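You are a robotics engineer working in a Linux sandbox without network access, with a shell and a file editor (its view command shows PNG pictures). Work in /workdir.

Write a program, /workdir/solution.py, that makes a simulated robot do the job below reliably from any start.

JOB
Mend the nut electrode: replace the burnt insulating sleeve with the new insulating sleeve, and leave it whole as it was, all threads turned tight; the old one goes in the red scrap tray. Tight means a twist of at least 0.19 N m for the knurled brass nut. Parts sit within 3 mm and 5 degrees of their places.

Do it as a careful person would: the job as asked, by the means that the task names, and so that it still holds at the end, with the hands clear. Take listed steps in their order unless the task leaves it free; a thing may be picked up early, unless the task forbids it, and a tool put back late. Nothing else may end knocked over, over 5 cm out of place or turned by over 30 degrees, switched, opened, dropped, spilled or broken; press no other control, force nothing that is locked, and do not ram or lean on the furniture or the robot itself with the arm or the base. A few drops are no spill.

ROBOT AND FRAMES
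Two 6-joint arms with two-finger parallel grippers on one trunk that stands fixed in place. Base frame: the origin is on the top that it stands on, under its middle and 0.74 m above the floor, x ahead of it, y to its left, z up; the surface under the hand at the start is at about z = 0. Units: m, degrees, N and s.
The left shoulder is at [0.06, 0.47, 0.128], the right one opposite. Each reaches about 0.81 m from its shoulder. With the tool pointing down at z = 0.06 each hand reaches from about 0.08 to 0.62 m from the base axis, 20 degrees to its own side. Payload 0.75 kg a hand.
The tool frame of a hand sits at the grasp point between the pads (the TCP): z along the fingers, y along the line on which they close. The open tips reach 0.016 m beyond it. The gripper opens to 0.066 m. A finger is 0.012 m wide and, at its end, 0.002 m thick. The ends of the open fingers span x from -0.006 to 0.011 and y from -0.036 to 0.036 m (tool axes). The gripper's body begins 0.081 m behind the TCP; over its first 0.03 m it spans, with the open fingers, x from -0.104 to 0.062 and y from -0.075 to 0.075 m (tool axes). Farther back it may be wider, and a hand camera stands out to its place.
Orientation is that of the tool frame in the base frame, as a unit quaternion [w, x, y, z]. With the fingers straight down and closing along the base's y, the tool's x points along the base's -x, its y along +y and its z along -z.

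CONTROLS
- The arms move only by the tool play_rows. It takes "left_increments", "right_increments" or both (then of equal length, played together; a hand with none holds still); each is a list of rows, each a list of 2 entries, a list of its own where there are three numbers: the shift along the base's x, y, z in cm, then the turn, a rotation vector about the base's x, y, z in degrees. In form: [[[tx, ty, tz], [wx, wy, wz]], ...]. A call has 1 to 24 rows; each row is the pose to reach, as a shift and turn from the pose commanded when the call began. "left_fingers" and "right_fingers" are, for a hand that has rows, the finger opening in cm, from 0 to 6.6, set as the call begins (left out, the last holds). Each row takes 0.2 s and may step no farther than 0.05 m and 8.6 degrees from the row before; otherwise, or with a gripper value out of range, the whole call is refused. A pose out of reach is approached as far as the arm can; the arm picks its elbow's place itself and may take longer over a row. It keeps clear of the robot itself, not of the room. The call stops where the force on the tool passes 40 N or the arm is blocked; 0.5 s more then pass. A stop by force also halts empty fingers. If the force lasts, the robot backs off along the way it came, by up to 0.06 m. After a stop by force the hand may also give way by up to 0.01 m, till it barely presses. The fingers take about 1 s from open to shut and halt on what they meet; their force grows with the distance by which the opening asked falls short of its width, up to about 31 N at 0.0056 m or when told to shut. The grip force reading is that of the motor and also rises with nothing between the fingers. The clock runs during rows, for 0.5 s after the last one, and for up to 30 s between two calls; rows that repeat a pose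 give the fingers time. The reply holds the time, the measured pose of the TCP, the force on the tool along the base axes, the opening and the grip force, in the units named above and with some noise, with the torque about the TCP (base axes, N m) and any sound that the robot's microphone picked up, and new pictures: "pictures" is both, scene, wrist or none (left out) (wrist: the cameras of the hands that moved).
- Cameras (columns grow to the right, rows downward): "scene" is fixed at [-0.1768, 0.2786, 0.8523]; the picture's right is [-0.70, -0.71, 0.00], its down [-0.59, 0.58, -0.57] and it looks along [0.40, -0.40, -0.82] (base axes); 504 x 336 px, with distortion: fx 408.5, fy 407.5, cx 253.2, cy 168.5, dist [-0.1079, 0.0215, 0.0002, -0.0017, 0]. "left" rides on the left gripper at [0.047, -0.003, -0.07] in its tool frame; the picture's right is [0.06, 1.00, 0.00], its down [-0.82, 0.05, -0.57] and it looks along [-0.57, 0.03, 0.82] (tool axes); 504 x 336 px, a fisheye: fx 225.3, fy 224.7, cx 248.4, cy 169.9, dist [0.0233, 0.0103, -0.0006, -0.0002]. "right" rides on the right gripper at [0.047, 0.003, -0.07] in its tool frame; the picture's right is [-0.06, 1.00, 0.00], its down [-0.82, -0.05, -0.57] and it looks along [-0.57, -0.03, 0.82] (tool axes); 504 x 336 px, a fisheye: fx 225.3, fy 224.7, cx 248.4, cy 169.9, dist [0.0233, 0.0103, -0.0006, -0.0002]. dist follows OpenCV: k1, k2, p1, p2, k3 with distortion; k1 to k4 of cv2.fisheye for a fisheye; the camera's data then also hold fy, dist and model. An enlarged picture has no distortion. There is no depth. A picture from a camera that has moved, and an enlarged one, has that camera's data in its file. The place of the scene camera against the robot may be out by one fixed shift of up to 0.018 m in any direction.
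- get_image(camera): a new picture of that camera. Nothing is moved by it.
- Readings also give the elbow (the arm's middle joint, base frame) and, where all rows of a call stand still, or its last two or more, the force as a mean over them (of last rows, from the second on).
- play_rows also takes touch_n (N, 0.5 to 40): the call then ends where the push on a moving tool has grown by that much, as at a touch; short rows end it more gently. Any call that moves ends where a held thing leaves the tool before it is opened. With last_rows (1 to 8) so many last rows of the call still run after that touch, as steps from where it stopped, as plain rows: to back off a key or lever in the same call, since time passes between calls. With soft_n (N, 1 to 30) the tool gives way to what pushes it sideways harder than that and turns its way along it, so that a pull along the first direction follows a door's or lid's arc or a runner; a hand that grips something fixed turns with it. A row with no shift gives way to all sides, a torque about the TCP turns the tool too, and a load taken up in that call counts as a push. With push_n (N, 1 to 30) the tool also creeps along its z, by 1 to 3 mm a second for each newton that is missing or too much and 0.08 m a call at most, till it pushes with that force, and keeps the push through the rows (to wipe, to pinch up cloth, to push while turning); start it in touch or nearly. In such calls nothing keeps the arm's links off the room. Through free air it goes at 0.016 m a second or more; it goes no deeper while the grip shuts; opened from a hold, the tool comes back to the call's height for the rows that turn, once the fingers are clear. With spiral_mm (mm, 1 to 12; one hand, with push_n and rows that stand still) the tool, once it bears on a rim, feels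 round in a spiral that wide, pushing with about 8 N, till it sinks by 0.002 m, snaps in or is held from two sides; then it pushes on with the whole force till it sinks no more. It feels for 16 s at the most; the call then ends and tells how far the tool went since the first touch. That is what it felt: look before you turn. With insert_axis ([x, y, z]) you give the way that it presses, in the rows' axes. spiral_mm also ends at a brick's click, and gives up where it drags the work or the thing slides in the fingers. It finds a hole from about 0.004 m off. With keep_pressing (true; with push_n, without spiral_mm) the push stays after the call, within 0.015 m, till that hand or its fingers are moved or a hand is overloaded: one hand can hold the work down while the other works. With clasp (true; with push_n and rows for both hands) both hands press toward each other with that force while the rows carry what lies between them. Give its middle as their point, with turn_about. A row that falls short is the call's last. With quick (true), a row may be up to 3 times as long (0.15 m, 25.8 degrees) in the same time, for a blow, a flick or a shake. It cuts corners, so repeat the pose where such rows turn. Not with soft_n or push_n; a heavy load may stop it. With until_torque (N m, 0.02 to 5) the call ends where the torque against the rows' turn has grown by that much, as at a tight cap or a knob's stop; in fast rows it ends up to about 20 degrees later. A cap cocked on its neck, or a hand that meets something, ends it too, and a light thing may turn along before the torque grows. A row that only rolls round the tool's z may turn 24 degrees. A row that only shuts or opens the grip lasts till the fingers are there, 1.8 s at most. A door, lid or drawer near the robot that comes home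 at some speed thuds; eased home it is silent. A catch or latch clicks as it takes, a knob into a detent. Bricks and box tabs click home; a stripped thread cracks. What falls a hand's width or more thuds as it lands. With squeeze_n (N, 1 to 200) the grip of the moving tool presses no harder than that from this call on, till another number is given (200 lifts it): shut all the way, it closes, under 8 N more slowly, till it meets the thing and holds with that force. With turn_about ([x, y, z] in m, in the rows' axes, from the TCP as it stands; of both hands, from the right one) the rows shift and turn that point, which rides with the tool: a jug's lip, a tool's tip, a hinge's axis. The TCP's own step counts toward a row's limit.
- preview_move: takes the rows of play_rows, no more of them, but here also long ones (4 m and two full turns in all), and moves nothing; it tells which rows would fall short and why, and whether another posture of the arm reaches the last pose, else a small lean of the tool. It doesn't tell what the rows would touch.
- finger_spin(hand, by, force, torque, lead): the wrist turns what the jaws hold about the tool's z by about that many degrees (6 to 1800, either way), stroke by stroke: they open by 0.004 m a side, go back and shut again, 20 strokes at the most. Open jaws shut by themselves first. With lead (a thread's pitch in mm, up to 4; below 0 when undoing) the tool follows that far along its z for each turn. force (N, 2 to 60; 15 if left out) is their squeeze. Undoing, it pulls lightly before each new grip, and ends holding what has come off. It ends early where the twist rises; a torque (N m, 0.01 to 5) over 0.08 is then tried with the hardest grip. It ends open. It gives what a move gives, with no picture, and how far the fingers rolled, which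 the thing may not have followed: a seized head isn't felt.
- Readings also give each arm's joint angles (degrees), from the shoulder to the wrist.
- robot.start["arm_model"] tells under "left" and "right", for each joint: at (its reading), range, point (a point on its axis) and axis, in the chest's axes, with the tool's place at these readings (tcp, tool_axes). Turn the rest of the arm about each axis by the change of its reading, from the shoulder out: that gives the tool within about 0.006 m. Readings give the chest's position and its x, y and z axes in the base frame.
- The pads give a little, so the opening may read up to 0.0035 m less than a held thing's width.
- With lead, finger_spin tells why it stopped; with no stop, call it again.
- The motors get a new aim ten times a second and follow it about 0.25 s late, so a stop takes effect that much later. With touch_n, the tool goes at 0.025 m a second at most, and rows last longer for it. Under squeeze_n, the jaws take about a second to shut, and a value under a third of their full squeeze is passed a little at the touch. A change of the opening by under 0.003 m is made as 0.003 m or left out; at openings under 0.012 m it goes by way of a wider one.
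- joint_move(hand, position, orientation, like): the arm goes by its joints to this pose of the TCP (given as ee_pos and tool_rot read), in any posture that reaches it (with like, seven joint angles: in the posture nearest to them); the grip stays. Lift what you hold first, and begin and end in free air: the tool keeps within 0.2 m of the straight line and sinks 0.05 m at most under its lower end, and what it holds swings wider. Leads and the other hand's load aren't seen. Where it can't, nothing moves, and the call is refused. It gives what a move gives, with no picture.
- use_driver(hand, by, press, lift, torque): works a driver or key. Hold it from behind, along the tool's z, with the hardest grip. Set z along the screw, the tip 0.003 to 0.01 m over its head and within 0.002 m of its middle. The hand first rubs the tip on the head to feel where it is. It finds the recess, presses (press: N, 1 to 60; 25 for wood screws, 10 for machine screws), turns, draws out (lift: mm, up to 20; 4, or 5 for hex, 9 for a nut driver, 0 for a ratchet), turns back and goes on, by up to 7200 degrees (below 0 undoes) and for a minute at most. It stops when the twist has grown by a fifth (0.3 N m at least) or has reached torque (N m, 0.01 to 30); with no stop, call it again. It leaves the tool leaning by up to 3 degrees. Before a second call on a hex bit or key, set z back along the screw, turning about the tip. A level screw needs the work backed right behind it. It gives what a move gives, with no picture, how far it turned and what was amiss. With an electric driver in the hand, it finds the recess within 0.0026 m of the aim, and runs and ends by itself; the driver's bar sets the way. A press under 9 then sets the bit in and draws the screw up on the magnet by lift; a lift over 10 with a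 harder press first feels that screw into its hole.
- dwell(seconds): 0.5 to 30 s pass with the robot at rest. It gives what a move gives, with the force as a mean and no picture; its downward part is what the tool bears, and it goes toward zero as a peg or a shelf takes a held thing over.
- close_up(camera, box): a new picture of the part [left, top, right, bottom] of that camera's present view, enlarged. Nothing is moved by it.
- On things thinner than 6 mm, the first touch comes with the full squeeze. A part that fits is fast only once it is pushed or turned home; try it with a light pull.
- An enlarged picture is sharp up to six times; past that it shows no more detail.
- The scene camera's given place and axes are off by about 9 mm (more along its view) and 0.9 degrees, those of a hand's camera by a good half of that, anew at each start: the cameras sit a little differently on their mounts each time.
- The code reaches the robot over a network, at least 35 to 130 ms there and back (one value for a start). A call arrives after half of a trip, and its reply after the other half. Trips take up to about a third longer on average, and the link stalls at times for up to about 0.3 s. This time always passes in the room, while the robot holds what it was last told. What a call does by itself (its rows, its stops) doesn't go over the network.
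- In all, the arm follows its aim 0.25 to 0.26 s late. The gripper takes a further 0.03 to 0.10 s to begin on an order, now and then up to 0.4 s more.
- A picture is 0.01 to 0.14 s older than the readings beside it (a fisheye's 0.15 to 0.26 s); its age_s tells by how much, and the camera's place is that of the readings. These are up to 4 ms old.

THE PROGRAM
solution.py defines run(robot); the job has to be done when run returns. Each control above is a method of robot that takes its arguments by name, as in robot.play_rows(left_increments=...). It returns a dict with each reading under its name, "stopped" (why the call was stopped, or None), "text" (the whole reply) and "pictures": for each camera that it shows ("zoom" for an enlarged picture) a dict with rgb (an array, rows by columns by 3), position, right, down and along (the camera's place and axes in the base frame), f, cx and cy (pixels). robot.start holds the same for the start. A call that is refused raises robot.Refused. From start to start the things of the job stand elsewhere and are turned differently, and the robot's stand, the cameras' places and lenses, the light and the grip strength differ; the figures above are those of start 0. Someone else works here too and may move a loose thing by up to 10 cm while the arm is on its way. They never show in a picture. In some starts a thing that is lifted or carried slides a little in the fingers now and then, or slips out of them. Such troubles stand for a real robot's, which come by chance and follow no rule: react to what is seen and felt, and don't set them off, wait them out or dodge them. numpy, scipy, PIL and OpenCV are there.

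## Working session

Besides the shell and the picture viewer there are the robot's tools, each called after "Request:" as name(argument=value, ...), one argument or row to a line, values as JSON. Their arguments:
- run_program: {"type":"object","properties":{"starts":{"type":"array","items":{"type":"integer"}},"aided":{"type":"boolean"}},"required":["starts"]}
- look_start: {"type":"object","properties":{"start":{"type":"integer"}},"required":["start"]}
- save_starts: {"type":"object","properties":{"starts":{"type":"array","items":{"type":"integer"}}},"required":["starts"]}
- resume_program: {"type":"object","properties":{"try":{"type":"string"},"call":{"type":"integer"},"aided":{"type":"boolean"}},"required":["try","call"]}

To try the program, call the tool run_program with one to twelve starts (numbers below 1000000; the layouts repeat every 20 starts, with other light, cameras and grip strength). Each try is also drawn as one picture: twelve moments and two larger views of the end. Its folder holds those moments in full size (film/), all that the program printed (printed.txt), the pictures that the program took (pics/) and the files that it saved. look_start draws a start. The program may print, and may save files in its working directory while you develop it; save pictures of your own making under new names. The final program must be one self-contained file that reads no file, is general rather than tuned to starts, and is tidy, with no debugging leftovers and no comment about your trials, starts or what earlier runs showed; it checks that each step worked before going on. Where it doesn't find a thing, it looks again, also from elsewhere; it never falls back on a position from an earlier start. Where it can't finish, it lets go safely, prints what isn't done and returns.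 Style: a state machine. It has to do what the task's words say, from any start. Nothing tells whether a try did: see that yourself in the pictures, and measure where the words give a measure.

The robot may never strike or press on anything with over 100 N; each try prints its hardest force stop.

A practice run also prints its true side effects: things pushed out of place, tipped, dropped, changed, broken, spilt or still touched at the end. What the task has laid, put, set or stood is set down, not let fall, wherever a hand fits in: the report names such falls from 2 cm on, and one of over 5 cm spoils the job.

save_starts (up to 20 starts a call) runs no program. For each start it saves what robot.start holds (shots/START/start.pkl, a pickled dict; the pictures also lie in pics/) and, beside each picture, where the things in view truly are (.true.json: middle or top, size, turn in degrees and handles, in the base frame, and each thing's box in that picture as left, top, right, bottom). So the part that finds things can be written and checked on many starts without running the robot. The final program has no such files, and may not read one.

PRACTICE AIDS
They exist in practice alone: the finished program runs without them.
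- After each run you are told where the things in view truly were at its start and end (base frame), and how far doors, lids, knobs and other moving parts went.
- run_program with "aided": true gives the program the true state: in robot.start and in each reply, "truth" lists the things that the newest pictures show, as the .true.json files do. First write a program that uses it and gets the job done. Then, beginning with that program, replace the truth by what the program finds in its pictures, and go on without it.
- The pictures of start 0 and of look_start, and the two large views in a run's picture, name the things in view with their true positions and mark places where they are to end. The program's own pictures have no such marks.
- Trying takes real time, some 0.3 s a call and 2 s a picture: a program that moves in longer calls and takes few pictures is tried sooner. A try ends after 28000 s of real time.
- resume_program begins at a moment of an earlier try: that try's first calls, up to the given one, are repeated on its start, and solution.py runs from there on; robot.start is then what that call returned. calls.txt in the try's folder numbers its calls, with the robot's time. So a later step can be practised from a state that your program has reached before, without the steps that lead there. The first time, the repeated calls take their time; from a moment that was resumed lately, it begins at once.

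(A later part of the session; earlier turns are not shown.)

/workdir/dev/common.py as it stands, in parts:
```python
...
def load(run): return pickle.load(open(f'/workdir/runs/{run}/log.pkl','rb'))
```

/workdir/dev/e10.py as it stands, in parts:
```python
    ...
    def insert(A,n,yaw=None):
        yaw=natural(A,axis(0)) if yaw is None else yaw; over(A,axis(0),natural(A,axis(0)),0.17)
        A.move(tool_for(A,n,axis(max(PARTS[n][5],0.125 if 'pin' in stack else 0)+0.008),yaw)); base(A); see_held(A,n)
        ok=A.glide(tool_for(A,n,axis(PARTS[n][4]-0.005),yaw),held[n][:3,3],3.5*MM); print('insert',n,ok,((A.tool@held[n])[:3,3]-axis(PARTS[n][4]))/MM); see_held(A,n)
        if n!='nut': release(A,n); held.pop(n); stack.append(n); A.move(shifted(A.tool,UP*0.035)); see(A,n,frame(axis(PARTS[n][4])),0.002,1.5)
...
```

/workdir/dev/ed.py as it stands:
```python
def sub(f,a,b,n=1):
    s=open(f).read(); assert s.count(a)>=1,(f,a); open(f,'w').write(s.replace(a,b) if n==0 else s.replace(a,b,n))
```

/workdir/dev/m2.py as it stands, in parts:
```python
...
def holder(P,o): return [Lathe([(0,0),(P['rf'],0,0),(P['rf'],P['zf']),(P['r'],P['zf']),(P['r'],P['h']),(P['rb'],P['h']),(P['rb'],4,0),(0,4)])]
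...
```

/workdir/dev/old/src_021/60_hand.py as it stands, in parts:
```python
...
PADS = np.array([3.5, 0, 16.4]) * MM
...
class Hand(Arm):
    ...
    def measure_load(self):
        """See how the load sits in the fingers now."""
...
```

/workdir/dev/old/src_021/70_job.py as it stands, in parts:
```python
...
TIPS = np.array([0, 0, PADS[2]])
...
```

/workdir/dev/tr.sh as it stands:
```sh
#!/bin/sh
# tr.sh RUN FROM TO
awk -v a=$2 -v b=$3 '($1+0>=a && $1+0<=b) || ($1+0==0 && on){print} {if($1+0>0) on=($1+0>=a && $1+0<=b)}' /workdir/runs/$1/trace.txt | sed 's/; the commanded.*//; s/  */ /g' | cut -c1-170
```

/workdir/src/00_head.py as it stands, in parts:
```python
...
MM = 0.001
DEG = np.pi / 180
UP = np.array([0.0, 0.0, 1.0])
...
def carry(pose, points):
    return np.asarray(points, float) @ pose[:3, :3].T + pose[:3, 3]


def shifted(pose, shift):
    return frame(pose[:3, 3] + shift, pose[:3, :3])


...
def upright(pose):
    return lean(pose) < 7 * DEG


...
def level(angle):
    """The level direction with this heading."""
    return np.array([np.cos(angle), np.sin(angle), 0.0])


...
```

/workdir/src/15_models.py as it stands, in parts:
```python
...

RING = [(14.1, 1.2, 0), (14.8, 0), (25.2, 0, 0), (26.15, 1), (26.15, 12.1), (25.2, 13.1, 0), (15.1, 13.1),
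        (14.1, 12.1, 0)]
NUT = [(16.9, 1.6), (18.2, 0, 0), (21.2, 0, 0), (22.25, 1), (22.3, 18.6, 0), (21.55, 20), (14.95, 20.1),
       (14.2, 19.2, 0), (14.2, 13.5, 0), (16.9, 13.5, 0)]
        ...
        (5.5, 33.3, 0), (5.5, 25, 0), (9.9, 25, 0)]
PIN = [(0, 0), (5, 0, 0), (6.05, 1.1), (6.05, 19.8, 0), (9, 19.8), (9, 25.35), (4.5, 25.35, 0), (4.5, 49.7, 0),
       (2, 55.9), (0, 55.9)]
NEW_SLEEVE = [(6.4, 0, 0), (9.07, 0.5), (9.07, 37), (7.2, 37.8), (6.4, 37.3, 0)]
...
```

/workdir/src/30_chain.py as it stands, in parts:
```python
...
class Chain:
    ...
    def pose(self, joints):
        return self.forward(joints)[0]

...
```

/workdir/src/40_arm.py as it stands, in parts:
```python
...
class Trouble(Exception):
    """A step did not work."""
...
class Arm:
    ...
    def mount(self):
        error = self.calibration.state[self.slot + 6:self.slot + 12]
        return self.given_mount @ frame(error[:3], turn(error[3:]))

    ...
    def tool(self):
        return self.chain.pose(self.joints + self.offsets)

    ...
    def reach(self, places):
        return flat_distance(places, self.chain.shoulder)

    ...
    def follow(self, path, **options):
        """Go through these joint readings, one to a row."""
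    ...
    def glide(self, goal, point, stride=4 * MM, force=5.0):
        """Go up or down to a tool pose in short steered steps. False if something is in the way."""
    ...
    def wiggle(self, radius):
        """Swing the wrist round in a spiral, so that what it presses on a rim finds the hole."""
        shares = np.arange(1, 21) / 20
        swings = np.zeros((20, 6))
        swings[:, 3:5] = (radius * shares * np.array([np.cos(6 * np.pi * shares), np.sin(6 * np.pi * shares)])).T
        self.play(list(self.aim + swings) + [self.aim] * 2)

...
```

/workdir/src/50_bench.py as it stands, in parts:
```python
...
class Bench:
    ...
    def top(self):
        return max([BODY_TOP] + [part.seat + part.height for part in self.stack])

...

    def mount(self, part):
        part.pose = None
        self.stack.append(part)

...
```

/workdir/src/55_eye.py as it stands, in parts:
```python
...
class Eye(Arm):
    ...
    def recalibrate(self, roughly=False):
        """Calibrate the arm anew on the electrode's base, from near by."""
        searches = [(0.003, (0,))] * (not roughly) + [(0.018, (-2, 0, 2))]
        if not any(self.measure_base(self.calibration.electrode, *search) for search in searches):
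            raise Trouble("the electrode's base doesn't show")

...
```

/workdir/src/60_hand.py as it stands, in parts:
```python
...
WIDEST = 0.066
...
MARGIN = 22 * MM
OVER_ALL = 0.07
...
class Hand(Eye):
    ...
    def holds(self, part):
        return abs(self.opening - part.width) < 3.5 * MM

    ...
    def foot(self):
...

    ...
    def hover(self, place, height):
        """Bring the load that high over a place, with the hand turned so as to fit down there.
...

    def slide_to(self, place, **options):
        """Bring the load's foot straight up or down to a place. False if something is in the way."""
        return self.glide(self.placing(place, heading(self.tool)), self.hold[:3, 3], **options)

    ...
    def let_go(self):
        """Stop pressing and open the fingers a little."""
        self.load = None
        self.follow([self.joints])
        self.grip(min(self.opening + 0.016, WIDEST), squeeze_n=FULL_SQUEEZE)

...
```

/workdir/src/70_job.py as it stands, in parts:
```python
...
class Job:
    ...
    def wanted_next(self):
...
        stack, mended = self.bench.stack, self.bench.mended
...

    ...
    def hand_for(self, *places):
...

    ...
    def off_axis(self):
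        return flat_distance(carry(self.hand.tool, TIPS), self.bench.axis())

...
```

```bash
    def lookout(self, reach, inward, twist=0):
        """A pose high over the table, so many degrees round from straight ahead toward the middle."""
        angle = -np.sign(self.chain.shoulder[1]) * DEG
        place = self.chain.shoulder + reach * level(inward * angle)
        return pointing_down(np.r_[place[:2], LOOKOUT_HEIGHT], (inward + twist) * angle)

    @property
    def nearest_lookout(self):
        return self.lookout(0.33, abs(self.outward(self.tool[:3, 3])) / DEG)

    def retire(self):
        self.travel(self.nearest_lookout)
        self.move(self.lookout(*LOOKOUTS[-1]))

    def gaps(self, tool, opening, posts):
        """The room round the hand and its load, and lastly the room under the gripper's body."""
        points = hand_points(opening)
        body = carry(tool, points[points[:, 2] < -0.055])
        if self.load:
            points = np.vstack([points, carry(self.hold, self.load.outline())])
        return np.r_[self.bench.gaps(carry(tool, points), posts), body[:, 2].min()]

    def drawn_in(self, pose):
        """The pose, nearer to the shoulder."""
        place = pose[:3, 3]
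        return shifted(pose, level(self.outward(place)) * min(0.3 - self.reach(place), 0))

    def routes(self, goal):
        """Ways to a pose as lists of poses: higher and higher, and then drawn in as well."""
        ends = self.tool, goal
        for detour in (False, True):
            for height in np.arange(min(pose[2, 3] for pose in ends), LOOKOUT_HEIGHT + 0.02, 0.015):
                up, over = (shifted(pose, UP * max(height - pose[2, 3], 0)) for pose in ends)
                route = [up] + [self.drawn_in(up), self.drawn_in(over)] * detour + [over]
                yield [pose for pose, last in zip(route, [ends[0]] + route)
                       if min(np.abs(pose - other).max() for other in (last, goal)) > 4 * MM] + [goal]

    def travel(self, goal, **options):
        """Go to a pose by the first way that keeps clear of everything, or else by the clearest."""
        opening, posts, ways = max(self.opening, options.get("fingers", 0)), self.bench.posts(), []
        wanted = np.minimum(np.min([self.gaps(end, opening, posts) for end in (self.tool, goal)], 0), MARGIN)
        for route in self.routes(goal):
            stops = [self.joints_for(pose) for pose in route]
            if any(stop is None for stop in stops):
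                continue
            path = np.vstack([np.linspace(a, b, 14) for a, b in zip([self.joints] + stops, stops)])
            gaps = np.min([self.gaps(self.chain.pose(q + self.offsets), opening, posts) for q in path], 0)
            ways.append((np.maximum(wanted - gaps, 0).sum(), stops))
            if ways[-1][0] < 3 * MM:
                break
        if not ways:
            raise Trouble(f"the {self.side} hand can't reach {goal[:3, 3].round(3)}")
        for stop in min(ways, key=lambda way: way[0] + MM * len(way[1]))[1]:
            self.sweep(stop, **options)

    def rise(self, height):
        self.move(shifted(self.tool, UP * height))

    def best_pose(self, choices, opening, but=None):
        """Of some (tool pose, drawback) choices, the pose in reach that leaves the hand most room."""
        posts, costs = self.bench.posts(but), []
        for tool, drawback in choices:
            if all(self.joints_for(shifted(tool, UP * rise)) is not None for rise in (0, 0.06)):
                lacks = np.maximum(30 * MM - self.gaps(tool, opening, posts), 0)
                costs.append(((lacks ** 2).sum() + drawback ** 2, tool))
        if not costs:
            raise Trouble(f"the {self.side} hand can't reach {choices[0][0][:3, 3].round(3)}")
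        return min(costs, key=lambda entry: entry[0])[1]

    # ---- taking

    def grasps(self, part, pose, goal):
        """The (tool pose, drawback) choices for taking a part that is to go to a goal. Far out the
        fingers slant outward, and they slant with a part that leans, so that it can be stood up."""
        pinch, slant = carry(pose, UP * part.pinch), min(lean(pose), STEEPEST)
        around = [(self.outward(pinch) + twist, 6 * MM * abs(twist)) for twist in TWISTS]
        if upright(pose):
            far = max(self.reach(place) + 0.4 * (place[2] + part.pinch) for place in (pose[:3, 3], goal))
            slant = np.interp(far, [0.56, 0.6], [0, 10 * DEG])
            return [(pinching(pinch, yaw, slant), drawback) for yaw, drawback in around]
        if lean(pose) > 165 * DEG:
            ways = [(yaw, slant, drawback) for yaw, drawback in around]
        else:
            ways = [(bearing(-side * pose[:3, 2]), side * slant, 0) for side in (1, -1)]
        ways += [(yaw, 0, drawback + 26 * MM * slant / STEEPEST) for yaw, _, drawback in ways]
        return [(pinching(pinch, yaw, slant), drawback) for yaw, slant, drawback in ways]

    def reach_for(self, part, goal):
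        """Bring the open fingers round a part, going by a close look at it. Returns its pose."""
        bench, pose = self.bench, self.bench.pose_of(part)
        opening = min(part.width + 0.024, WIDEST)
        grasp = self.best_pose(self.grasps(part, pose, goal), opening, part)
        if part not in bench.stack:
            self.travel(tips_at(grasp, max(OVER_ALL, part.span(pose)[1] + MARGIN)), fingers=opening)
            self.glance()
        for _ in range(3):
            self.travel(tips_at(grasp, part.span(pose)[1] + 0.014), fingers=opening)
            if part in bench.stack:
                self.recalibrate()
            pose = self.locate(part, 2 * MM if part in bench.stack else 14 * MM)
            grasp = min((tool for tool, _ in self.grasps(part, pose, goal)),
                        key=lambda tool: np.linalg.norm(step_between(self.tool, tool)[3:]))
            if flat_distance(self.tool[:3, 3], grasp[:3, 3]) < 5 * MM:
                break
        self.glide(grasp, PADS)
        if self.tool[2, 3] - grasp[2, 3] > 4 * MM:
            raise Trouble(f"the fingers met something on the way down to the {part.name}")
        return pose

    def shut_on(self, part, pose):
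        self.grip(0.0, squeeze_n=FULL_SQUEEZE)
        if not self.holds(part):
            raise Trouble(f"the fingers shut to {self.opening / MM:.0f} mm, not on the {part.name}")
        self.load, self.hold = part, inverse(self.tool) @ pose
        self.hold[1, 3] = 0.0

    def draw_out(self, place, height):
        """Draw the load up a shaft at a place till its foot is seen to be that high."""
        for _ in range(4):
            if self.foot[2] < height and not self.slide_to(np.r_[place[:2], height + 2 * MM], force=7.0):
                raise Trouble(f"the {self.load.name} sticks")
            self.measure_load()
            if self.foot[2] > height - 2 * MM:
                return
        raise Trouble(f"the {self.load.name} keeps sliding in the fingers")

    # ---- putting

    @property
    def askew(self):
        """How far the load's top leans from the line of the fingers toward the camera."""
        return np.arctan2(self.hold[0, 2], -self.hold[2, 2])

    @property
    def quarter_turns(self):
        """How the load can be put down as it is held: 0 is upright, 1 or -1 lying, 2 or -2 upturned."""
        return np.sign(self.askew) * ((abs(self.askew) + 35 * DEG) // (90 * DEG))

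    @property
    def foot(self):
        """The place under the load's foot, at the height of its lowest point."""
        pose = self.tool @ self.hold
        return np.r_[pose[:2, 3], self.load.span(pose)[0]]

    def placing(self, place, yaw):
        """The tool pose that has the load at rest with its foot at a place."""
        tool, angle = pointing_down((0, 0, 0), yaw), self.quarter_turns * np.pi / 2
        axis = carry(tool, [np.sin(angle), 0, -np.cos(angle)])
        tool = frame(axes=swing((tool @ self.hold)[:3, 2], axis) @ tool[:3, :3])
        pose = tool @ self.hold
        return shifted(tool, place - np.r_[pose[:2, 3], self.load.span(pose)[0]])

    def hover(self, place, height):
        """Bring the load that high over a place, with the hand turned so as to fit down there.
        What can't stand yet is laid crosswise, where slanted fingers can take it best."""
        twists = TWISTS[np.abs(TWISTS) > 70 * DEG] if self.quarter_turns else TWISTS
        choices = [(self.placing(place, self.outward(place) + twist), 6 * MM * twist) for twist in twists]
        self.travel(shifted(self.best_pose(choices, self.opening + 0.016), UP * (height - place[2])))

    def slide_to(self, place, **options):
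        """Bring the load's foot straight up or down to a place. False if something is in the way."""
        return self.glide(self.placing(place, heading(self.tool)), self.hold[:3, 3], **options)

    def lower_to(self, place, within):
        """Lower the load till it bears on something. True if that is at the height of this place."""
        self.slide_to(place - UP * 7 * MM)
        if self.foot[2] - place[2] > within:
            self.measure_load()
        return self.foot[2] - place[2] < within

    def set_down(self, place):
        if not self.lower_to(place, 6 * MM):
            raise Trouble(f"the {self.load.name} met something on the way down")

    def press_home(self, seat):
        """Lower the load onto its seat, wiggling it in where it catches."""
        for radius in np.array([0, 0.8, 1.2, 1.6, 2.0]) * DEG:
            if radius:
                self.wiggle(radius)
            if self.lower_to(seat, 3.5 * MM):
                return
        raise Trouble(f"the {self.load.name} doesn't go home")

    def let_go(self):
        """Stop pressing and open the fingers a little."""
        self.load = None
        self.follow([self.joints])
        self.grip(min(self.opening + 0.016, WIDEST), squeeze_n=FULL_SQUEEZE)

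    def back_off(self, height):
        """Take the open fingers up till they are clear of that height."""
        self.move(tips_at(self.tool, height + 0.018))
E
cat > src/70_job.py <<'E'


# ---------------------------------------------------------------- the job

STROKE = 320 * DEG
TIGHT_TWIST = 0.27
TRIES = 8


class Job:
    """The state machine. Each state is a method that returns the next state, or None at the end."""

    def __init__(self, robot):
        self.robot, self.bench = robot, Bench()
        self.hands = [Hand(robot, side, self.bench) for side in SIDES]
        self.asleep, self.uncalibrated = list(self.hands), list(self.hands)
        self.hand, self.part = self.hands[0], None
        self.tight, self.inspected = True, False

    def run(self):
        state, tries = self.choose, Counter()
        while state:
            tries[state, self.part] += state != self.choose
            if tries[state, self.part] > TRIES:
                state = self.finish
            try:
                state = state()
            except (Trouble, self.robot.Refused) as trouble:
                print(f"{state.__name__}: {trouble}")
                if isinstance(trouble, Missing):
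                    self.bench.forget(trouble.thing)
                state = self.report if state == self.finish else self.recover

    def choose(self):
        """Pick the next step from what is where."""
        bench, load = self.bench, self.hand.load
        if self.uncalibrated:
            return self.wake if self.asleep else self.calibrate
        if self.missing():
            return self.search
        if load:
            self.part = load
            if load is bench.old:
                return self.scrap
            if load is self.wanted_next() and abs(self.hand.askew) < 22 * DEG:
                return self.fit
            return self.holster if load is bench.pin and not self.hand.quarter_turns else self.park
        if bench.old in bench.stack:
            self.part = bench.stack[-1]
            return self.unscrew if self.part is bench.nut else self.take_off
        if bench.nut in bench.stack and not self.tight:
            self.part = bench.nut
            return self.tighten
        self.part = self.wanted_next() if bench.scrapped() else bench.old
        if self.part:
            return self.pick_up
        return self.finish if self.inspected else self.inspect

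    def missing(self):
        return [thing for thing in self.bench.things
                if self.bench.pose_of(thing) is None and thing is not self.hand.load]

    def wanted_next(self):
        """The part that belongs on the electrode next, once the burnt sleeve is out."""
        stack, mended = self.bench.stack, self.bench.mended
        return mended[len(stack)] if stack == mended[:len(stack)] != mended else None

    def use(self, hand):
        """Make this the working hand, with the other one out of the way."""
        if hand is not self.hand:
            self.hand.retire()
            self.hand = hand
            hand.move(hand.lookout(*LOOKOUTS[0]))
        return hand

    def hand_for(self, *places):
        """The hand with least far to stretch for these places; the working one if there is little in it."""
        stretches = [hand.reach(places).max() - 0.015 * (hand is self.hand) for hand in self.hands]
        return self.use(self.hands[np.argmin(stretches)])

    # ---- states: finding out what is where

    def wake(self):
        """Draw a hand back out of the other's way."""
        hand = self.hand = self.asleep[0]
        hand.anchor()
        hand.move(hand.nearest_lookout)
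        hand.move(hand.lookout(*LOOKOUTS[-1]))
        self.asleep.remove(hand)
        return self.choose

    def calibrate(self):
        """Find the electrode with one hand, calibrate that hand on it, and survey its side of the table."""
        hand, bench = self.use(self.uncalibrated[0]), self.bench
        for opening in (0.04, 0.025, 0.055):
            hand.grip(opening)
            if hand.measure_fingers():
                break
        for lookout in LOOKOUTS:
            hand.move(hand.lookout(*lookout), fingers=WIDEST)
            if hand.find_base():
                break
        else:
            raise Trouble("the electrode is nowhere to be seen")
        outward = hand.outward(bench.axis())
        above = bench.axis(bench.top() + 0.05) - level(outward) * max(hand.reach(bench.axis()) - 0.52, 0)
        for twist in (-55 * DEG, 55 * DEG):
            hand.move(pointing_down(above, outward + twist))
            hand.recalibrate(roughly=True)
        for lookout in LOOKOUTS[:3]:
            hand.move(hand.lookout(*lookout))
            hand.look_round()
        self.uncalibrated.remove(hand)
        return self.choose

    def search(self):
        """Look for what is missing: on the electrode, and then from more and more places."""
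        for part in filter(self.bench.goes_on_top, self.missing()):
            if not self.hand.load and self.on_electrode(part):
                return self.choose
        for hand in [self.hand] + [hand for hand in self.hands if hand is not self.hand and not self.hand.load]:
            self.use(hand).travel(hand.nearest_lookout, **({} if hand.load else {"fingers": WIDEST}))
            for lookout in [hand.nearest_lookout] + [hand.lookout(*lookout) for lookout in LOOKOUTS]:
                hand.move(lookout)
                hand.look_round()
                if not self.missing():
                    return self.choose
        raise Trouble("can't find the " + " and the ".join(thing.name for thing in self.missing()))

    def on_electrode(self, part):
        """See whether a missing part has come to rest on the electrode, and note how."""
        bench, hand = self.bench, self.hand_for(self.bench.axis())
        over = pointing_down(bench.axis(), hand.outward(bench.axis()))
        hand.travel(tips_at(over, bench.top() + part.height + 0.014), fingers=WIDEST)
        hand.recalibrate()
        seen = part.pose = hand.find_on_electrode(part)
        if seen is not None and lean(seen) < 3 * DEG and flat_distance(seen[:3, 3], bench.axis()) < 2.5 * MM:
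            if part.seat - 3 * MM < seen[2, 3] < bench.rest(part)[2] + 2.5 * MM:
                bench.mount(part)
        return seen is not None

    def inspect(self):
        """Look the tray and the burnt sleeve up afresh, so that the end is judged by what is there."""
        self.hand_for(self.bench.tray.pose[:3, 3])
        self.bench.forget(self.bench.tray)
        self.bench.forget(self.bench.old)
        self.inspected = True
        return self.choose

    # ---- states: taking apart

    def take_off(self):
        """Take hold of the top part on the electrode."""
        bench, part = self.bench, self.part
        holder = {bench.pin: bench.holder, bench.old: bench.tray}.get(part)
        goal = holder.pose[:3, 3] if holder else bench.axis()
        hand = self.hand_for(bench.axis(), goal)
        hand.shut_on(part, hand.reach_for(part, goal))
        return self.lift_clear

    def lift_clear(self):
        """Draw the held part straight up off the electrode."""
        bench, hand, part = self.bench, self.hand, self.part
        bench.forget(part)
        if part is not bench.old:
            hand.measure_load()
        guides = [below.seat + below.height for below in bench.stack if below is not bench.pin]
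        if part is bench.head:
            guides.append(bench.top() - 0.008)
        hand.draw_out(bench.axis(), max([BODY_TOP] + guides) + 2 * MM)
        hand.move(hand.placing(bench.axis(bench.top() + MARGIN), heading(hand.tool)))
        return self.choose

    def unscrew(self):
        """Turn the nut stroke by stroke till it lifts off its thread."""
        bench, nut = self.bench, self.bench.nut
        hand = self.hand_for(bench.axis())
        height, self.tight = self.nut_height(), False
        for _ in range(8):
            self.grip_nut(-STROKE / 2, height)
            hand.roll(20 * DEG)
            hand.roll(STROKE - 20 * DEG)
            height = min(height + THREAD_PITCH * STROKE / (2 * np.pi), nut.seat + THREAD_LENGTH)
            if height > nut.seat + 0.6 * THREAD_LENGTH and hand.slide_to(bench.axis(hand.foot[2] + 7 * MM)):
                return self.lift_clear
            hand.let_go()
        raise Trouble("the nut doesn't come off")

    def nut_height(self):
        """Bring the open fingers over the nut, and see how high on its thread it stands."""
        bench, hand, nut = self.bench, self.hand, self.bench.nut
        hand.travel(pointing_down(bench.axis(0.115), hand.outward(bench.axis())), fingers=0.06)
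        hand.recalibrate()
        seen = hand.measure(nut, frame(bench.axis(nut.seat + THREAD_LENGTH / 2)), 2 * MM, depth=3 * MM)
        if seen is None:
            raise Missing(nut)
        return np.clip(seen[2, 3], nut.seat, nut.seat + THREAD_LENGTH)

    def grip_nut(self, roll, height):
        """Grip the nut at this height on its thread, with the wrist at this angle."""
        bench, hand = self.bench, self.hand
        hand.roll(roll - hand.rolled)
        goal = pointing_down(bench.axis(height + bench.nut.pinch + PADS[2]), heading(hand.tool))
        if hand.tool[2, 3] > goal[2, 3] + 6 * MM:
            hand.glide(goal, TIPS)
        hand.settle(goal, TIPS)
        hand.shut_on(bench.nut, frame(bench.axis(height)))

    # ---- states: putting aside

    def park(self):
        """Put the load on a free spot of the table."""
        hand = self.hand
        spot = self.bench.free_spot(hand, 0.06 * (abs(hand.askew) > 22 * DEG))
        hand.hover(spot, OVER_ALL)
        hand.measure_load()
        hand.glance()
        hand.hover(spot, MARGIN)
        hand.measure_load()
        hand.set_down(spot)
        return self.leave(0.0)

    def leave(self, floor):
        """Let go of the load, and see that it stays where it was put."""
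        hand, part = self.hand, self.part
        part.pose = straightened(hand.tool @ hand.hold, floor)
        hand.let_go()
        hand.back_off(part.span(part.pose)[1])
        hand.locate(part, 5 * MM)
        return self.choose

    def holster(self):
        """Stand the pin in its holder."""
        hand, holder = self.hand, self.bench.holder
        hand.hover(carry(holder.pose, UP * HOLDER_FLOOR), OVER_ALL)
        hand.glance()
        for _ in range(3):
            hand.hover(carry(holder.pose, UP * HOLDER_FLOOR), holder.height + MARGIN)
            hand.measure_load()
            if flat_distance(hand.foot, hand.locate(holder, 14 * MM)[:3, 3]) < 5 * MM:
                break
        hand.press_home(carry(holder.pose, UP * HOLDER_FLOOR))
        return self.leave(HOLDER_FLOOR)

    def scrap(self):
        """Put the burnt sleeve in the tray."""
        hand, tray = self.hand, self.bench.tray
        middle = carry(tray.pose, UP * TRAY_INSIDE[2])
        spot = middle + level(hand.outward(middle)) * np.clip(0.3 - hand.reach(middle), 0, 0.03)
        hand.hover(spot, tray.height + MARGIN)
        hand.measure_load()
        around = spot + circle(0.016, 24)
        around = around[hand.in_sight(around)]
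        if hand.scan().shows("red", around).sum() < max(0.75 * len(around), 5):
            raise Missing(tray)
        hand.set_down(spot)
        self.part.pose = straightened(hand.tool @ hand.hold, spot[2])
        hand.let_go()
        hand.back_off(self.part.height + spot[2])
        return self.choose

    # ---- states: putting together

    def pick_up(self):
        """Take a part from where it stands or lies."""
        bench, part = self.bench, self.part
        goal = bench.tray.pose[:3, 3] if part is bench.old else bench.rest(part)
        hand = self.hand_for(part.pose[:3, 3], *[goal] * upright(part.pose))
        pose = hand.reach_for(part, goal)
        hand.shut_on(part, pose)
        if flat_distance(pose[:3, 3], bench.axis()) < 0.02:
            return self.lift_clear
        bench.forget(part)
        if part is bench.pin and upright(pose):
            hand.draw_out(pose[:3, 3], bench.holder.height + 2 * MM)
        hand.rise(MARGIN)
        return self.choose

    def fit(self):
        """Put the load in its place on the electrode."""
        bench, hand, part = self.bench, self.hand, self.part
        hand.hover(bench.rest(part), bench.top() + MARGIN)
        hand.measure_load()
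        hand.recalibrate()
        hand.measure_load()
        hand.press_home(bench.rest(part))
        bench.mount(part)
        hand.let_go()
        hand.back_off(bench.rest(part)[2] + part.height)
        seen = hand.measure(part, frame(bench.rest(part)), 2 * MM, 1.5 * DEG)
        if seen is None or np.linalg.norm(seen[:3, 3] - bench.rest(part)) > 3 * MM:
            raise Missing(part)
        return self.choose

    def tighten(self):
        """Run the nut down in steps shorter than the rise of the twist at its seat, and turn it tight."""
        bench, nut = self.bench, self.bench.nut
        hand = self.hand_for(bench.axis())
        height, free, tight = self.nut_height(), [0.1] * 3, False
        for _ in range(8):
            self.grip_nut(STROKE / 2, height)
            hand.step(hand.tool, TIPS, -2 * MM)
            rises = [0.0]
            while not tight and hand.rolled > -STROKE / 2 and self.off_axis() < 5 * MM:
                running = len(rises) > 4 and rises[-1] < 0.09
                hand.roll(-(18 if running else 3) * DEG)
                rises.append(hand.twist - np.median(free))
                if running:
                    free.append(hand.twist)
                tight = len(rises) > 2 and max(np.mean(rises[-3:]), rises[-1] / 1.6) > TIGHT_TWIST
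            height = max(height - THREAD_PITCH * (STROKE / 2 - hand.rolled) / (2 * np.pi), nut.seat)
            hand.let_go()
            if tight:
                break
        hand.rise(0.035)
        hand.roll(-hand.rolled)
        self.tight = tight and self.nut_height() < nut.seat + 2.5 * MM
        if not self.tight:
            raise Trouble("the nut isn't tight on its seat")
        return self.choose

    def off_axis(self):
        return flat_distance(carry(self.hand.tool, TIPS), self.bench.axis())

    # ---- states: trouble, and the end

    def recover(self):
        """After trouble, let go of anything that isn't carried, and take the hand up into free air."""
        bench, hand = self.bench, self.hand
        load, hand.load = hand.load, None
        hand.follow([hand.joints] * 4)
        clear = bench.top() + MARGIN if self.off_axis() < 0.05 else OVER_ALL
        if load and load not in bench.stack and hand.holds(load):
            hand.load = load
            way = clear - hand.foot[2]
            if way > 0 and not hand.glide(shifted(hand.tool, UP * way), PADS, force=12.0):
                hand.let_go()
        elif hand.opening < WIDEST - 2 * MM:
            hand.let_go()
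        if not hand.load and carry(hand.tool, TIPS)[2] < clear:
            hand.back_off(clear)
        if hand.adrift:
            hand.travel(hand.nearest_lookout)
            hand.anchor()
        return self.choose

    def finish(self):
        """Put down whatever is still held, and take the hand away."""
        if self.hand.load:
            self.part = self.hand.load
            self.park()
        self.hand.retire()
        return self.report

    def report(self):
        bench = self.bench
        undone = [f"the {part.name} isn't fitted" for part in bench.mended if part not in bench.stack]
        undone += ["the burnt sleeve isn't seen in the tray"] * (not bench.scrapped())
        undone += ["the nut isn't tight"] * (not self.tight)
        print("Not done: " + "; ".join(undone) if undone else "The electrode is mended.")


def run(robot):
    Job(robot).run()
E
cat > /tmp/e.py <<'E'
import sys; sys.path.insert(0,'/workdir/dev')
from ed import sub
f='/workdir/src/50_bench.py'
sub(f,'''    def free_spot(self, arm):
        """A bare spot for a part, in easy reach, with room for the hand, as near the electrode as may be."""''','''    def free_spot(self, arm, extra):
        """A bare spot in easy reach, near the electrode, with room for the hand and some extra."""''')
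sub(f,"wanted - beside, 0.09 - self.room_at(cells),","extra + wanted - beside, extra + 0.09 - self.room_at(cells),")
sub('/workdir/src/15_models.py',"np.array([62, 52, 4])","np.array([57, 57, 4])")
f='/workdir/src/40_arm.py'
sub(f,'''    return np.arctan2(-tool[1, 0], -tool[0, 0])''','''    return bearing(-tool[:3, 0])''')
sub(f,"np.arctan2(electrode[1, 0], electrode[0, 0])","bearing(electrode[:3, 0])")
sub(f,'''        way = place - self.chain.shoulder
        return np.arctan2(way[1], way[0])''','''        return bearing(place - self.chain.shoulder)''')
sub(f,'''        spare = np.array([3, 3, 12, 3, 2, 3]) * DEG
        low, high = self.chain.limits.T
        return joints if (joints > low + spare).all() and (joints < high - spare).all() else None''','''        low, high = self.chain.limits.T + np.array([[3, 3, 12, 3, 0, 3], [-3] * 6]) * DEG
        bent_wrist = joints[4] > 25 * DEG
        return joints if bent_wrist and (joints > low).all() and (joints < high).all() else None''')
f='/workdir/dev/logger.py'
s=open(f).read()
a=s.index("wrap(Hand,'measure',"); b=s.index("wrap(Arm,'glide'")
s=s[:a]+'''def _seen(h,r,c,t,gs,*a,**k):
    p=h.camera@DEV['fit'].pose; g=min(gs,key=lambda g:np.linalg.norm(g[:3,3]-p[:3,3])+0.03*np.linalg.norm(g[:3,2]-p[:3,2])) if len(gs)!=3 else gs[1]
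    say('   see' if r is not None else '   NOT see',t.name,'held' if h.load is t else '','%.2f'%DEV['fit'].support,'n%d'%len(gs) if len(gs)!=3 else '',(p[:3,3]-g[:3,3])*1000,'lean %.1f'%(lean(p)/DEG),'at',p[:3,3]*1000,truth(t))
wrap(Eye,'match',lambda h,t,g,*a,**k:_note(look=t.name,guess=g[len(g)//2],guesses=g),_seen)
wrap(Eye,'measure_base',lambda h,*a,**k:(_note(look='base'),inverse(h.camera)@h.calibration.electrode)[1],lambda h,r,c,*a,**k:say('   plate',h.side,'%.2f'%DEV['fit'].support,mmdeg(step_between(c,DEV['fit'].pose)),'E',h.bench.axis()[:2]*1000))
wrap(Eye,'measure_fingers',lambda h:_note(look='fingers'),lambda h,r,c:say('   fingers',h.side,'%.2f'%DEV['fit'].support))
wrap(Eye,'find',None,lambda h,r,c,t,s:r is not None and say('   found',t.name,r[:3,3]*1000,'was',t.pose is not None and t.pose[:2,3]*1000,truth(t)))
wrap(Hand,'shut_on',None,lambda h,r,c,t,*a,**k:say('   shut',t.name,'%.1f'%(h.opening*1000),'hold',h.hold[:3,3]*1000,'askew %.0f'%(h.askew/DEG),'j',(h.joints/DEG).round()))
wrap(Hand,'best_pose',None,lambda h,r,c,f,o,but=None:say('   heading %.0f twist %.0f tilt %.0f'%(heading(r)/DEG,((heading(r)-h.outward(r[:3,3]))/DEG+180)%360-180,180-lean(r)/DEG),'gap %.0f room gap %.0f'%(h.gaps(r,o,h.bench.posts(but))[:-3].min()*1000,h.gaps(r,o,h.bench.posts(but))[-2]*1000),'at',(r[:3,3]*1000).round()))
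'''+s[b:]
s=s.replace("('run','missing','wanted_next','look_round','__init__','hand_for','off_axis','nut_height')","('run','missing','wanted_next','__init__','hand_for','off_axis','nut_height')")
s=s.replace("f,j.failures=j.failures,{}; SNAP[len(LOG)-1+j.robot.base]=snapshot(j); j.failures=f","SNAP[len(LOG)-1+j.robot.base]=snapshot(j)")
s=s.replace("            j.wake=j.choose\n","")
open(f,'w').write(s)
E
python3 /tmp/e.py; ./mk.sh; python3 -m pyflakes solution.py 2>&1 | head; awk 'length>110{print FILENAME": "FNR}' src/*.py
```

```text
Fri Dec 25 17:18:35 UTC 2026
python3.13: No module named pyflakes
src/15_models.py: 46
src/40_arm.py: 256
src/70_job.py: 121
```

```bash
cd /workdir && cat > /tmp/e.py <<'E'
import sys; sys.path.insert(0,'/workdir/dev')
from ed import sub
f='/workdir/src/70_job.py'
sub(f,"bench.mount(part)","bench.put_on(part)",0)
sub('/workdir/src/50_bench.py',"def mount(self, part)","def put_on(self, part)")
sub(f,'''        hand.measure_load()
        hand.recalibrate()
''','''        hand.recalibrate()
''')
sub(f,'''        hand.hover(spot, MARGIN)
        hand.measure_load()
''','''        hand.hover(spot, MARGIN)
''')
sub(f,'''        hand = self.hand_for(part.pose[:3, 3], *[goal] * upright(part.pose))
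''','''        places = [part.pose[:3, 3], goal]
        direct = upright(part.pose) and any(hand.reach(places).max() < FARTHEST for hand in self.hands)
        hand = self.hand_for(*places) if direct else self.hand_for(places[0])
''')
sub(f,'''            self.part = load
            if load is bench.old:
                return self.scrap
            if load is self.wanted_next() and abs(self.hand.askew) < 22 * DEG:
                return self.fit
            return self.holster if load is bench.pin and not self.hand.quarter_turns else self.park
''','''            self.part = load
            return self.destination()
''')
sub(f,'''    def missing(self):''','''    def destination(self):
        """The state that puts the load where it belongs now, as far as the hand can."""
        bench, hand = self.bench, self.hand
        if hand.load is bench.old and hand.reach(bench.tray.pose[:3, 3]) < FARTHEST:
            return self.scrap
        if hand.load is self.wanted_next() and abs(hand.askew) < ASKEW:
            return self.fit
        if hand.load is bench.pin and hand.reach(bench.holder.pose[:3, 3]) < FARTHEST:
            return self.park if hand.quarter_turns else self.holster
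        return self.park

    def missing(self):''')
sub(f,"(abs(hand.askew) > 22 * DEG)","(abs(hand.askew) > ASKEW)")
sub(f,"TRIES = 8\n","FARTHEST = 0.57\nASKEW = 22 * DEG\nTRIES = 8\n")
sub(f,'''        load, hand.load = hand.load, None
        hand.follow([hand.joints] * 4)
        clear = bench.top() + MARGIN if self.off_axis() < 0.05 else OVER_ALL
        if load and load not in bench.stack and hand.holds(load):
            hand.load = load
            way = clear - hand.foot[2]
            if way > 0 and not hand.glide(shifted(hand.tool, UP * way), PADS, force=12.0):
                hand.let_go()
        elif hand.opening < WIDEST - 2 * MM:
            hand.let_go()
        if not hand.load and carry(hand.tool, TIPS)[2] < clear:
            hand.back_off(clear)
''','''        clear = bench.top() + MARGIN if self.off_axis() < 0.05 else OVER_ALL
        carried = hand.load and hand.load not in bench.stack and hand.holds(hand.load)
        if carried and hand.foot[2] < clear:
            carried = hand.glide(shifted(hand.tool, UP * (clear - hand.foot[2])), PADS, force=12.0)
        if not carried:
            hand.let_go()
            hand.back_off(max(clear, hand.tool[2, 3] - 0.03))
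''')
sub(f,'''        for hand in [self.hand] + [hand for hand in self.hands if hand is not self.hand and not self.hand.load]:
''','''        hands = sorted(self.hands, key=lambda hand: hand is not self.hand)
        for hand in hands[:1] if self.hand.load else hands:
''')
sub(f,"        bench, load = self.bench, self.hand.load\n","        bench = self.bench\n")
sub(f,"        if load:\n            self.part = load\n","        if self.hand.load:\n            self.part = self.hand.load\n")
f='/workdir/src/60_hand.py'
sub(f,'''        self.slide_to(place - UP * 7 * MM)
''','''        if self.slide_to(place - UP * 12 * MM):
            raise Trouble(f"the {self.load.name} finds nothing to bear on")
''')
sub('/workdir/dev/logger.py',"'off_axis','nut_height')","'off_axis','nut_height','destination')")
f='/workdir/src/15_models.py'
s=open(f).read(); a=s.index('RING = '); b=s.index('NUT = ')
s=s[:a]+'''RING = [(14.1, 1.2, 0), (14.8, 0), (25.2, 0, 0), (26.15, 1), (26.15, 12.1), (25.2, 13.1, 0),
        (15.1, 13.1), (14.1, 12.1, 0)]
'''+s[b:]
s=s.replace('''(4.5, 25.35, 0), (4.5, 49.7, 0),
       (2, 55.9)''','''(4.5, 25.35, 0),
       (4.5, 49.7, 0), (2, 55.9)''')
open(f,'w').write(s)
sub('/workdir/src/40_arm.py','''        swings[:, 3:5] = (radius * shares * np.array([np.cos(6 * np.pi * shares), np.sin(6 * np.pi * shares)])).T
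''','''        swings[:, 3:5] = [radius * share * level(6 * np.pi * share)[:2] for share in shares]
''')
E
python3 /tmp/e.py; ./mk.sh;  awk 'length>110{print FILENAME": "FNR}' src/*.py
```

```text
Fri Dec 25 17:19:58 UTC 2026
```

Request:
run_program(
  starts=[130,131],
  aided=true,
)

```text
start 130: the program ran to its end; ended at 801 s after 673 calls; force stops 0; side effects: none; picture: runs/023_start130/film.png
truly, at the start (base frame, m): new insulating sleeve middle [0.145, 0.088, 0.019], turned 96.0 degrees; black guide pin middle [0.3, 0.02, 0.096], turned -90.0 degrees; copper head middle [0.3, 0.02, 0.087], turned -90.0 degrees; white spatter ring middle [0.3, 0.02, 0.087], turned -90.0 degrees; knurled brass nut middle [0.3, 0.02, 0.07], turned -90.0 degrees; scrap top [0.216, -0.177, 0.004], turned -52.0 degrees; leaflet middle [0.491, 0.119, 0.133], turned -99.0 degrees; pin holder middle [0.32, 0.16, 0.011], turned -90.0 degrees; red scrap tray middle [0.216, -0.177, 0.015], turned -52.0 degrees
truly, at the end (base frame, m): black guide pin middle [0.299, 0.02, 0.096], turned -102.0 degrees; copper head middle [0.3, 0.02, 0.087], turned -81.0 degrees; white spatter ring middle [0.3, 0.02, 0.087], turned -94.0 degrees; knurled brass nut middle [0.3, 0.02, 0.07], turned -72.0 degrees; burnt insulating sleeve middle [0.211, -0.175, 0.023], turned -91.0 degrees; scrap top [0.216, -0.177, 0.004], turned -52.0 degrees; leaflet middle [0.491, 0.119, 0.133], turned -99.0 degrees; pin holder middle [0.321, 0.16, 0.011], turned -90.0 degrees; red scrap tray middle [0.216, -0.177, 0.015], turned -52.0 degrees
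The electrode is mended.
real time 595

start 131: the program ran to its end; ended at 795 s after 686 calls; force stops 0; side effects: none; picture: runs/023_start131/film.png
truly, at the start (base frame, m): new insulating sleeve middle [0.158, 0.043, 0.019], turned 157.0 degrees; black guide pin middle [0.3, 0.02, 0.096], turned -90.0 degrees; copper head middle [0.3, 0.02, 0.087], turned -90.0 degrees; white spatter ring middle [0.3, 0.02, 0.087], turned -90.0 degrees; knurled brass nut middle [0.3, 0.02, 0.07], turned -90.0 degrees; scrap top [0.135, -0.162, 0.004], turned -122.0 degrees; leaflet middle [0.497, -0.103, 0.133], turned -97.0 degrees; pin holder middle [0.32, 0.16, 0.011], turned -90.0 degrees; red scrap tray middle [0.135, -0.162, 0.015], turned -122.0 degrees
truly, at the end (base frame, m): black guide pin middle [0.299, 0.02, 0.096], turned -89.0 degrees; copper head middle [0.3, 0.02, 0.087], turned -144.0 degrees; white spatter ring middle [0.3, 0.02, 0.087], turned -120.0 degrees; knurled brass nut middle [0.3, 0.02, 0.07], turned -75.0 degrees; burnt insulating sleeve middle [0.154, -0.127, 0.023], turned -81.0 degrees; scrap top [0.135, -0.162, 0.004], turned -121.0 degrees; leaflet middle [0.497, -0.103, 0.133], turned -97.0 degrees; pin holder middle [0.32, 0.16, 0.011], turned -90.0 degrees
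holster: something has been moved
The electrode is mended.
real time 578
```

```bash
cd /workdir && python3 dev/h1.py '023_*'; dev/tr.sh 023_start131 0 100 | grep -v roll; grep -h "roll" runs/023_start13*/trace.txt | grep -v "roll 300\|roll 20" | awk '$5>0.15' ; grep -n "NOT\|found\|WIGG\|^[a-z]" runs/023_start13*/trace.txt | cut -c1-190
```

```text
023_start131 164 park brass nut slid [2.9 3.6 2.8] tilt 1 -> 1 z 0.111 open 42.9 t 236.3
023_start131 211 park copper head slid [ 2.8 -1.4  2.8] tilt 0 -> 0 z 0.096 open 26.2 t 284.9
 0 == wake None t=0
 3 == wake None t=6
 6 == calibrate None t=13
 11 fingers left 1.00
 14 plate left 0.95 [ 0.99 2.98 3.14 0.32 -1.65 -1.19] E [307.64 25.26]
 16 plate left 0.96 [ 1.01 5.19 4. -0.23 0.74 0.65] E [308.78 20.55]
 18 plate left 0.99 [ 1.94 -0.97 -0.21 -0.61 0.08 -0.26] E [308.05 22.56]
 20 found scrap tray [ 144.6 -169.19 0. ] was False T [0.135, -0.162] z0.0 tilt 0 yaw -122.0
 21 see pin holder 0.90 n1 [ 3.79 -1.1 -0.07] lean 0.8 at [325.99 162.79 -0.07] T [0.32, 0.16] z0.0 tilt 0 yaw -90.0
 21 found pin holder [325.99 162.79 0. ] was False T [0.32, 0.16] z0.0 tilt 0 yaw -90.0
 22 see new sleeve 0.90 n25 [ 2.22 -1.59 -2.13] lean 0.4 at [165.36 42.35 -2.13] T [0.158, 0.043] z0.0 tilt 0 yaw 157.0
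 22 found new sleeve [165.36 42.35 0. ] was False T [0.158, 0.043] z0.0 tilt 0 yaw 157.0
 24 found scrap tray [ 146.85 -156.36 0. ] was [ 144.6 -169.19] T [0.135, -0.162] z0.0 tilt 0 yaw -122.0
 26 found scrap tray [ 145.09 -166.67 0. ] was [ 146.85 -156.36] T [0.135, -0.162] z0.0 tilt 0 yaw -122.0
 26 == calibrate None t=46
 31 fingers right 0.99
 34 plate right 0.98 [ 40.49 -19.15 -11.91 1.56 4.46 4.37] E [306.66 21.21]
 36 plate right 0.87 [-2.33 1.8 5.66 -0.39 1.08 0.56] E [301.17 17.79]
 38 plate right 0.95 [ 0.84 -0.06 -0.32 -0.31 0.18 -0.13] E [300.94 17.38]
 40 found scrap tray [ 135.53 -166.31 0. ] was [ 145.09 -166.67] T [0.135, -0.162] z0.0 tilt 0 yaw -122.0
 42 found scrap tray [ 133.75 -163.76 0. ] was [ 135.53 -166.31] T [0.135, -0.162] z0.0 tilt 0 yaw -122.0
 44 found scrap tray [ 140.81 -152.55 0. ] was [ 133.75 -163.76] T [0.135, -0.162] z0.0 tilt 0 yaw -122.0
 44 == take_off spatter ring t=77
 47 heading -62 twist 0 tilt 0 gap 14 room gap 77 at [303. 14. 100.]
 49 plate left 0.94 [-0.48 -1.21 -0.9 -0.21 -0.2 -0.14] E [300.62 17.74]
 50 see spatter ring 0.98 [0.06 0.47 0.04] lean 0.3 at [300.67 18.21 80.04] T [0.3, 0.02] z0.08 tilt 0 yaw -90.0
 54 glide True 4 miss [-0.28 -0.07 -0.11] push 1.0
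 55 shut spatter ring 50.9 hold [ 2.89 0. 17.89] askew 1 j [61. 34. 65. 3. 82. 2.]
 55 == lift_clear spatter ring t=93
 56 see spatter ring held 0.94 [ 0.03 -0.39 0.14] lean 0.5 at [300.58 17.75 80.14] T [0.3, 0.02] z0.08 tilt 0 yaw -90.0
 65 glide True 9 miss [-0.52 1.01 0.15] push -2.4
 66 see spatter ring held 0.95 [ 0.02 0. -0.01] lean 0.7 at [300.12 18.75 108.24] T [0.3, 0.02] z0.108 tilt 0 yaw -90.0
 67 == park spatter ring t=104
 67 heading -156 twist -90 tilt 1 gap 9 room gap 157 at [218. 114. 18.]
 70 see spatter ring held 0.96 [0.01 0.03 0.02] lean 0.3 at [220.35 114.91 69.89] T [0.219, 0.119] z0.068 tilt 0 yaw 176.0
 71 heading -156 twist -90 tilt 1 gap 9 room gap 157 at [218. 114. 18.]
 78 glide False 6 miss [ 0.44 -0.16 12.48] push 10.7
 82 see spatter ring 0.98 [-0.05 0.25 0.83] lean 0.3 at [220.39 115.09 0.83] T [0.219, 0.119] z0.0 tilt 0 yaw 176.0
 82 == unscrew brass nut t=120
 86 plate left 0.93 [-0.05 -0.4 0.13 0.31 -0.21 -0.14] E [300.71 17.69]
 87 see brass nut 0.84 [ 0.24 0.15 -2.02] lean 0.3 at [300.96 17.85 60.98] T [0.3, 0.02] z0.06 tilt 0 yaw -90.0
 98 glide True 10 miss [ 0.18 -0.46 -2.61] push -0.7
holster: something has been moved
The electrode is mended.
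real time 578
 611    roll -18 twist 0.27 T [0.3, 0.02] z0.06 tilt 0 yaw -60.0
 612    roll -3 twist 0.29 T [0.3, 0.02] z0.06 tilt 0 yaw -63.0
 613    roll -3 twist 0.34 T [0.3, 0.02] z0.06 tilt 0 yaw -66.0
 614    roll -3 twist 0.41 T [0.3, 0.02] z0.06 tilt 0 yaw -69.0
 615    roll -3 twist 0.40 T [0.3, 0.02] z0.06 tilt 0 yaw -72.0
 620    roll -18 twist 0.25 T [0.3, 0.02] z0.06 tilt 0 yaw -64.0
 621    roll -3 twist 0.29 T [0.3, 0.02] z0.06 tilt 0 yaw -67.0
 622    roll -3 twist 0.34 T [0.3, 0.02] z0.06 tilt 0 yaw -70.0
 623    roll -3 twist 0.35 T [0.3, 0.02] z0.06 tilt 0 yaw -72.0
 624    roll -3 twist 0.42 T [0.3, 0.02] z0.06 tilt 0 yaw -75.0
runs/023_start130/trace.txt:8:  20    found scrap tray [ 222.77 -186.66    0.  ] was False T [0.216, -0.177] z0.0 tilt 0 yaw -52.0
runs/023_start130/trace.txt:10:  21    found pin holder [332.86 154.31   0.  ] was False T [0.32, 0.16] z0.0 tilt 0 yaw -90.0
runs/023_start130/trace.txt:12:  22    found new sleeve [156.91  82.18   0.  ] was False T [0.145, 0.088] z0.0 tilt 0 yaw 96.0
runs/023_start130/trace.txt:13:  24    found scrap tray [ 223.39 -183.94    0.  ] was [ 222.77 -186.66] T [0.216, -0.177] z0.0 tilt 0 yaw -52.0
runs/023_start130/trace.txt:14:  26    found scrap tray [ 222.65 -188.28    0.  ] was [ 223.39 -183.94] T [0.216, -0.177] z0.0 tilt 0 yaw -52.0
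runs/023_start130/trace.txt:20:  40    found scrap tray [ 218.51 -184.34    0.  ] was [ 222.65 -188.28] T [0.216, -0.177] z0.0 tilt 0 yaw -52.0
runs/023_start130/trace.txt:21:  42    found scrap tray [ 215.38 -181.2     0.  ] was [ 218.51 -184.34] T [0.216, -0.177] z0.0 tilt 0 yaw -52.0
runs/023_start130/trace.txt:22:  44    found scrap tray [ 213.44 -182.62    0.  ] was [ 215.38 -181.2 ] T [0.216, -0.177] z0.0 tilt 0 yaw -52.0
runs/023_start130/trace.txt:120: 310    NOT see guide pin  0.02 n1 [-0.45  1.31  0.05] lean 0.0 at [310.82 222.11   0.05] T [0.321, 0.16] z0.004 tilt 0 yaw -106.0
runs/023_start130/trace.txt:156: 430    NOT see burnt sleeve  0.19 n1 [-7.36 -6.84  3.59] lean 0.2 at [ 157.99 -123.81    3.59] T [0.211, -0.175] z0.004 tilt 0 yaw -91.0
runs/023_start130/trace.txt:215: 669    found scrap tray [ 220.1  -184.53    0.  ] was False T [0.216, -0.177] z0.0 tilt 0 yaw -52.0
runs/023_start130/trace.txt:216: 670    NOT see burnt sleeve  0.36 n25 [6.35 0.18 0.78] lean 88.4 at [ 195.8  -244.1     9.78] T [0.211, -0.175] z0.004 tilt 0 yaw -91.0
runs/023_start130/trace.txt:218: 671    found burnt sleeve [ 214.65 -180.92    4.  ] was False T [0.211, -0.175] z0.004 tilt 0 yaw -91.0
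runs/023_start130/trace.txt:222:real time 595
runs/023_start131/trace.txt:8:  20    found scrap tray [ 144.6  -169.19    0.  ] was False T [0.135, -0.162] z0.0 tilt 0 yaw -122.0
runs/023_start131/trace.txt:10:  21    found pin holder [325.99 162.79   0.  ] was False T [0.32, 0.16] z0.0 tilt 0 yaw -90.0
runs/023_start131/trace.txt:12:  22    found new sleeve [165.36  42.35   0.  ] was False T [0.158, 0.043] z0.0 tilt 0 yaw 157.0
runs/023_start131/trace.txt:13:  24    found scrap tray [ 146.85 -156.36    0.  ] was [ 144.6  -169.19] T [0.135, -0.162] z0.0 tilt 0 yaw -122.0
runs/023_start131/trace.txt:14:  26    found scrap tray [ 145.09 -166.67    0.  ] was [ 146.85 -156.36] T [0.135, -0.162] z0.0 tilt 0 yaw -122.0
runs/023_start131/trace.txt:20:  40    found scrap tray [ 135.53 -166.31    0.  ] was [ 145.09 -166.67] T [0.135, -0.162] z0.0 tilt 0 yaw -122.0
runs/023_start131/trace.txt:21:  42    found scrap tray [ 133.75 -163.76    0.  ] was [ 135.53 -166.31] T [0.135, -0.162] z0.0 tilt 0 yaw -122.0
runs/023_start131/trace.txt:22:  44    found scrap tray [ 140.81 -152.55    0.  ] was [ 133.75 -163.76] T [0.135, -0.162] z0.0 tilt 0 yaw -122.0
runs/023_start131/trace.txt:85: 214    found scrap tray [ 147.62 -164.8     0.  ] was [ 140.81 -152.55] T [0.135, -0.162] z0.0 tilt 0 yaw -122.0
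runs/023_start131/trace.txt:101: 252    found scrap tray [ 154.76 -131.94    0.  ] was [ 147.62 -164.8 ] T [0.135, -0.162] z0.0 tilt 0 yaw -122.0
runs/023_start131/trace.txt:102:holster: something has been moved
runs/023_start131/trace.txt:106: 254    found scrap tray [ 156.04 -130.31    0.  ] was [ 154.76 -131.94] T [0.135, -0.162] z0.0 tilt 0 yaw -122.0
runs/023_start131/trace.txt:224: 683    found scrap tray [ 135.74 -164.72    0.  ] was False T [0.135, -0.162] z0.0 tilt 0 yaw -121.0
runs/023_start131/trace.txt:226: 684    found burnt sleeve [ 155.27 -128.06    4.  ] was False T [0.154, -0.127] z0.004 tilt 0 yaw -81.0
runs/023_start131/trace.txt:230:real time 578
```

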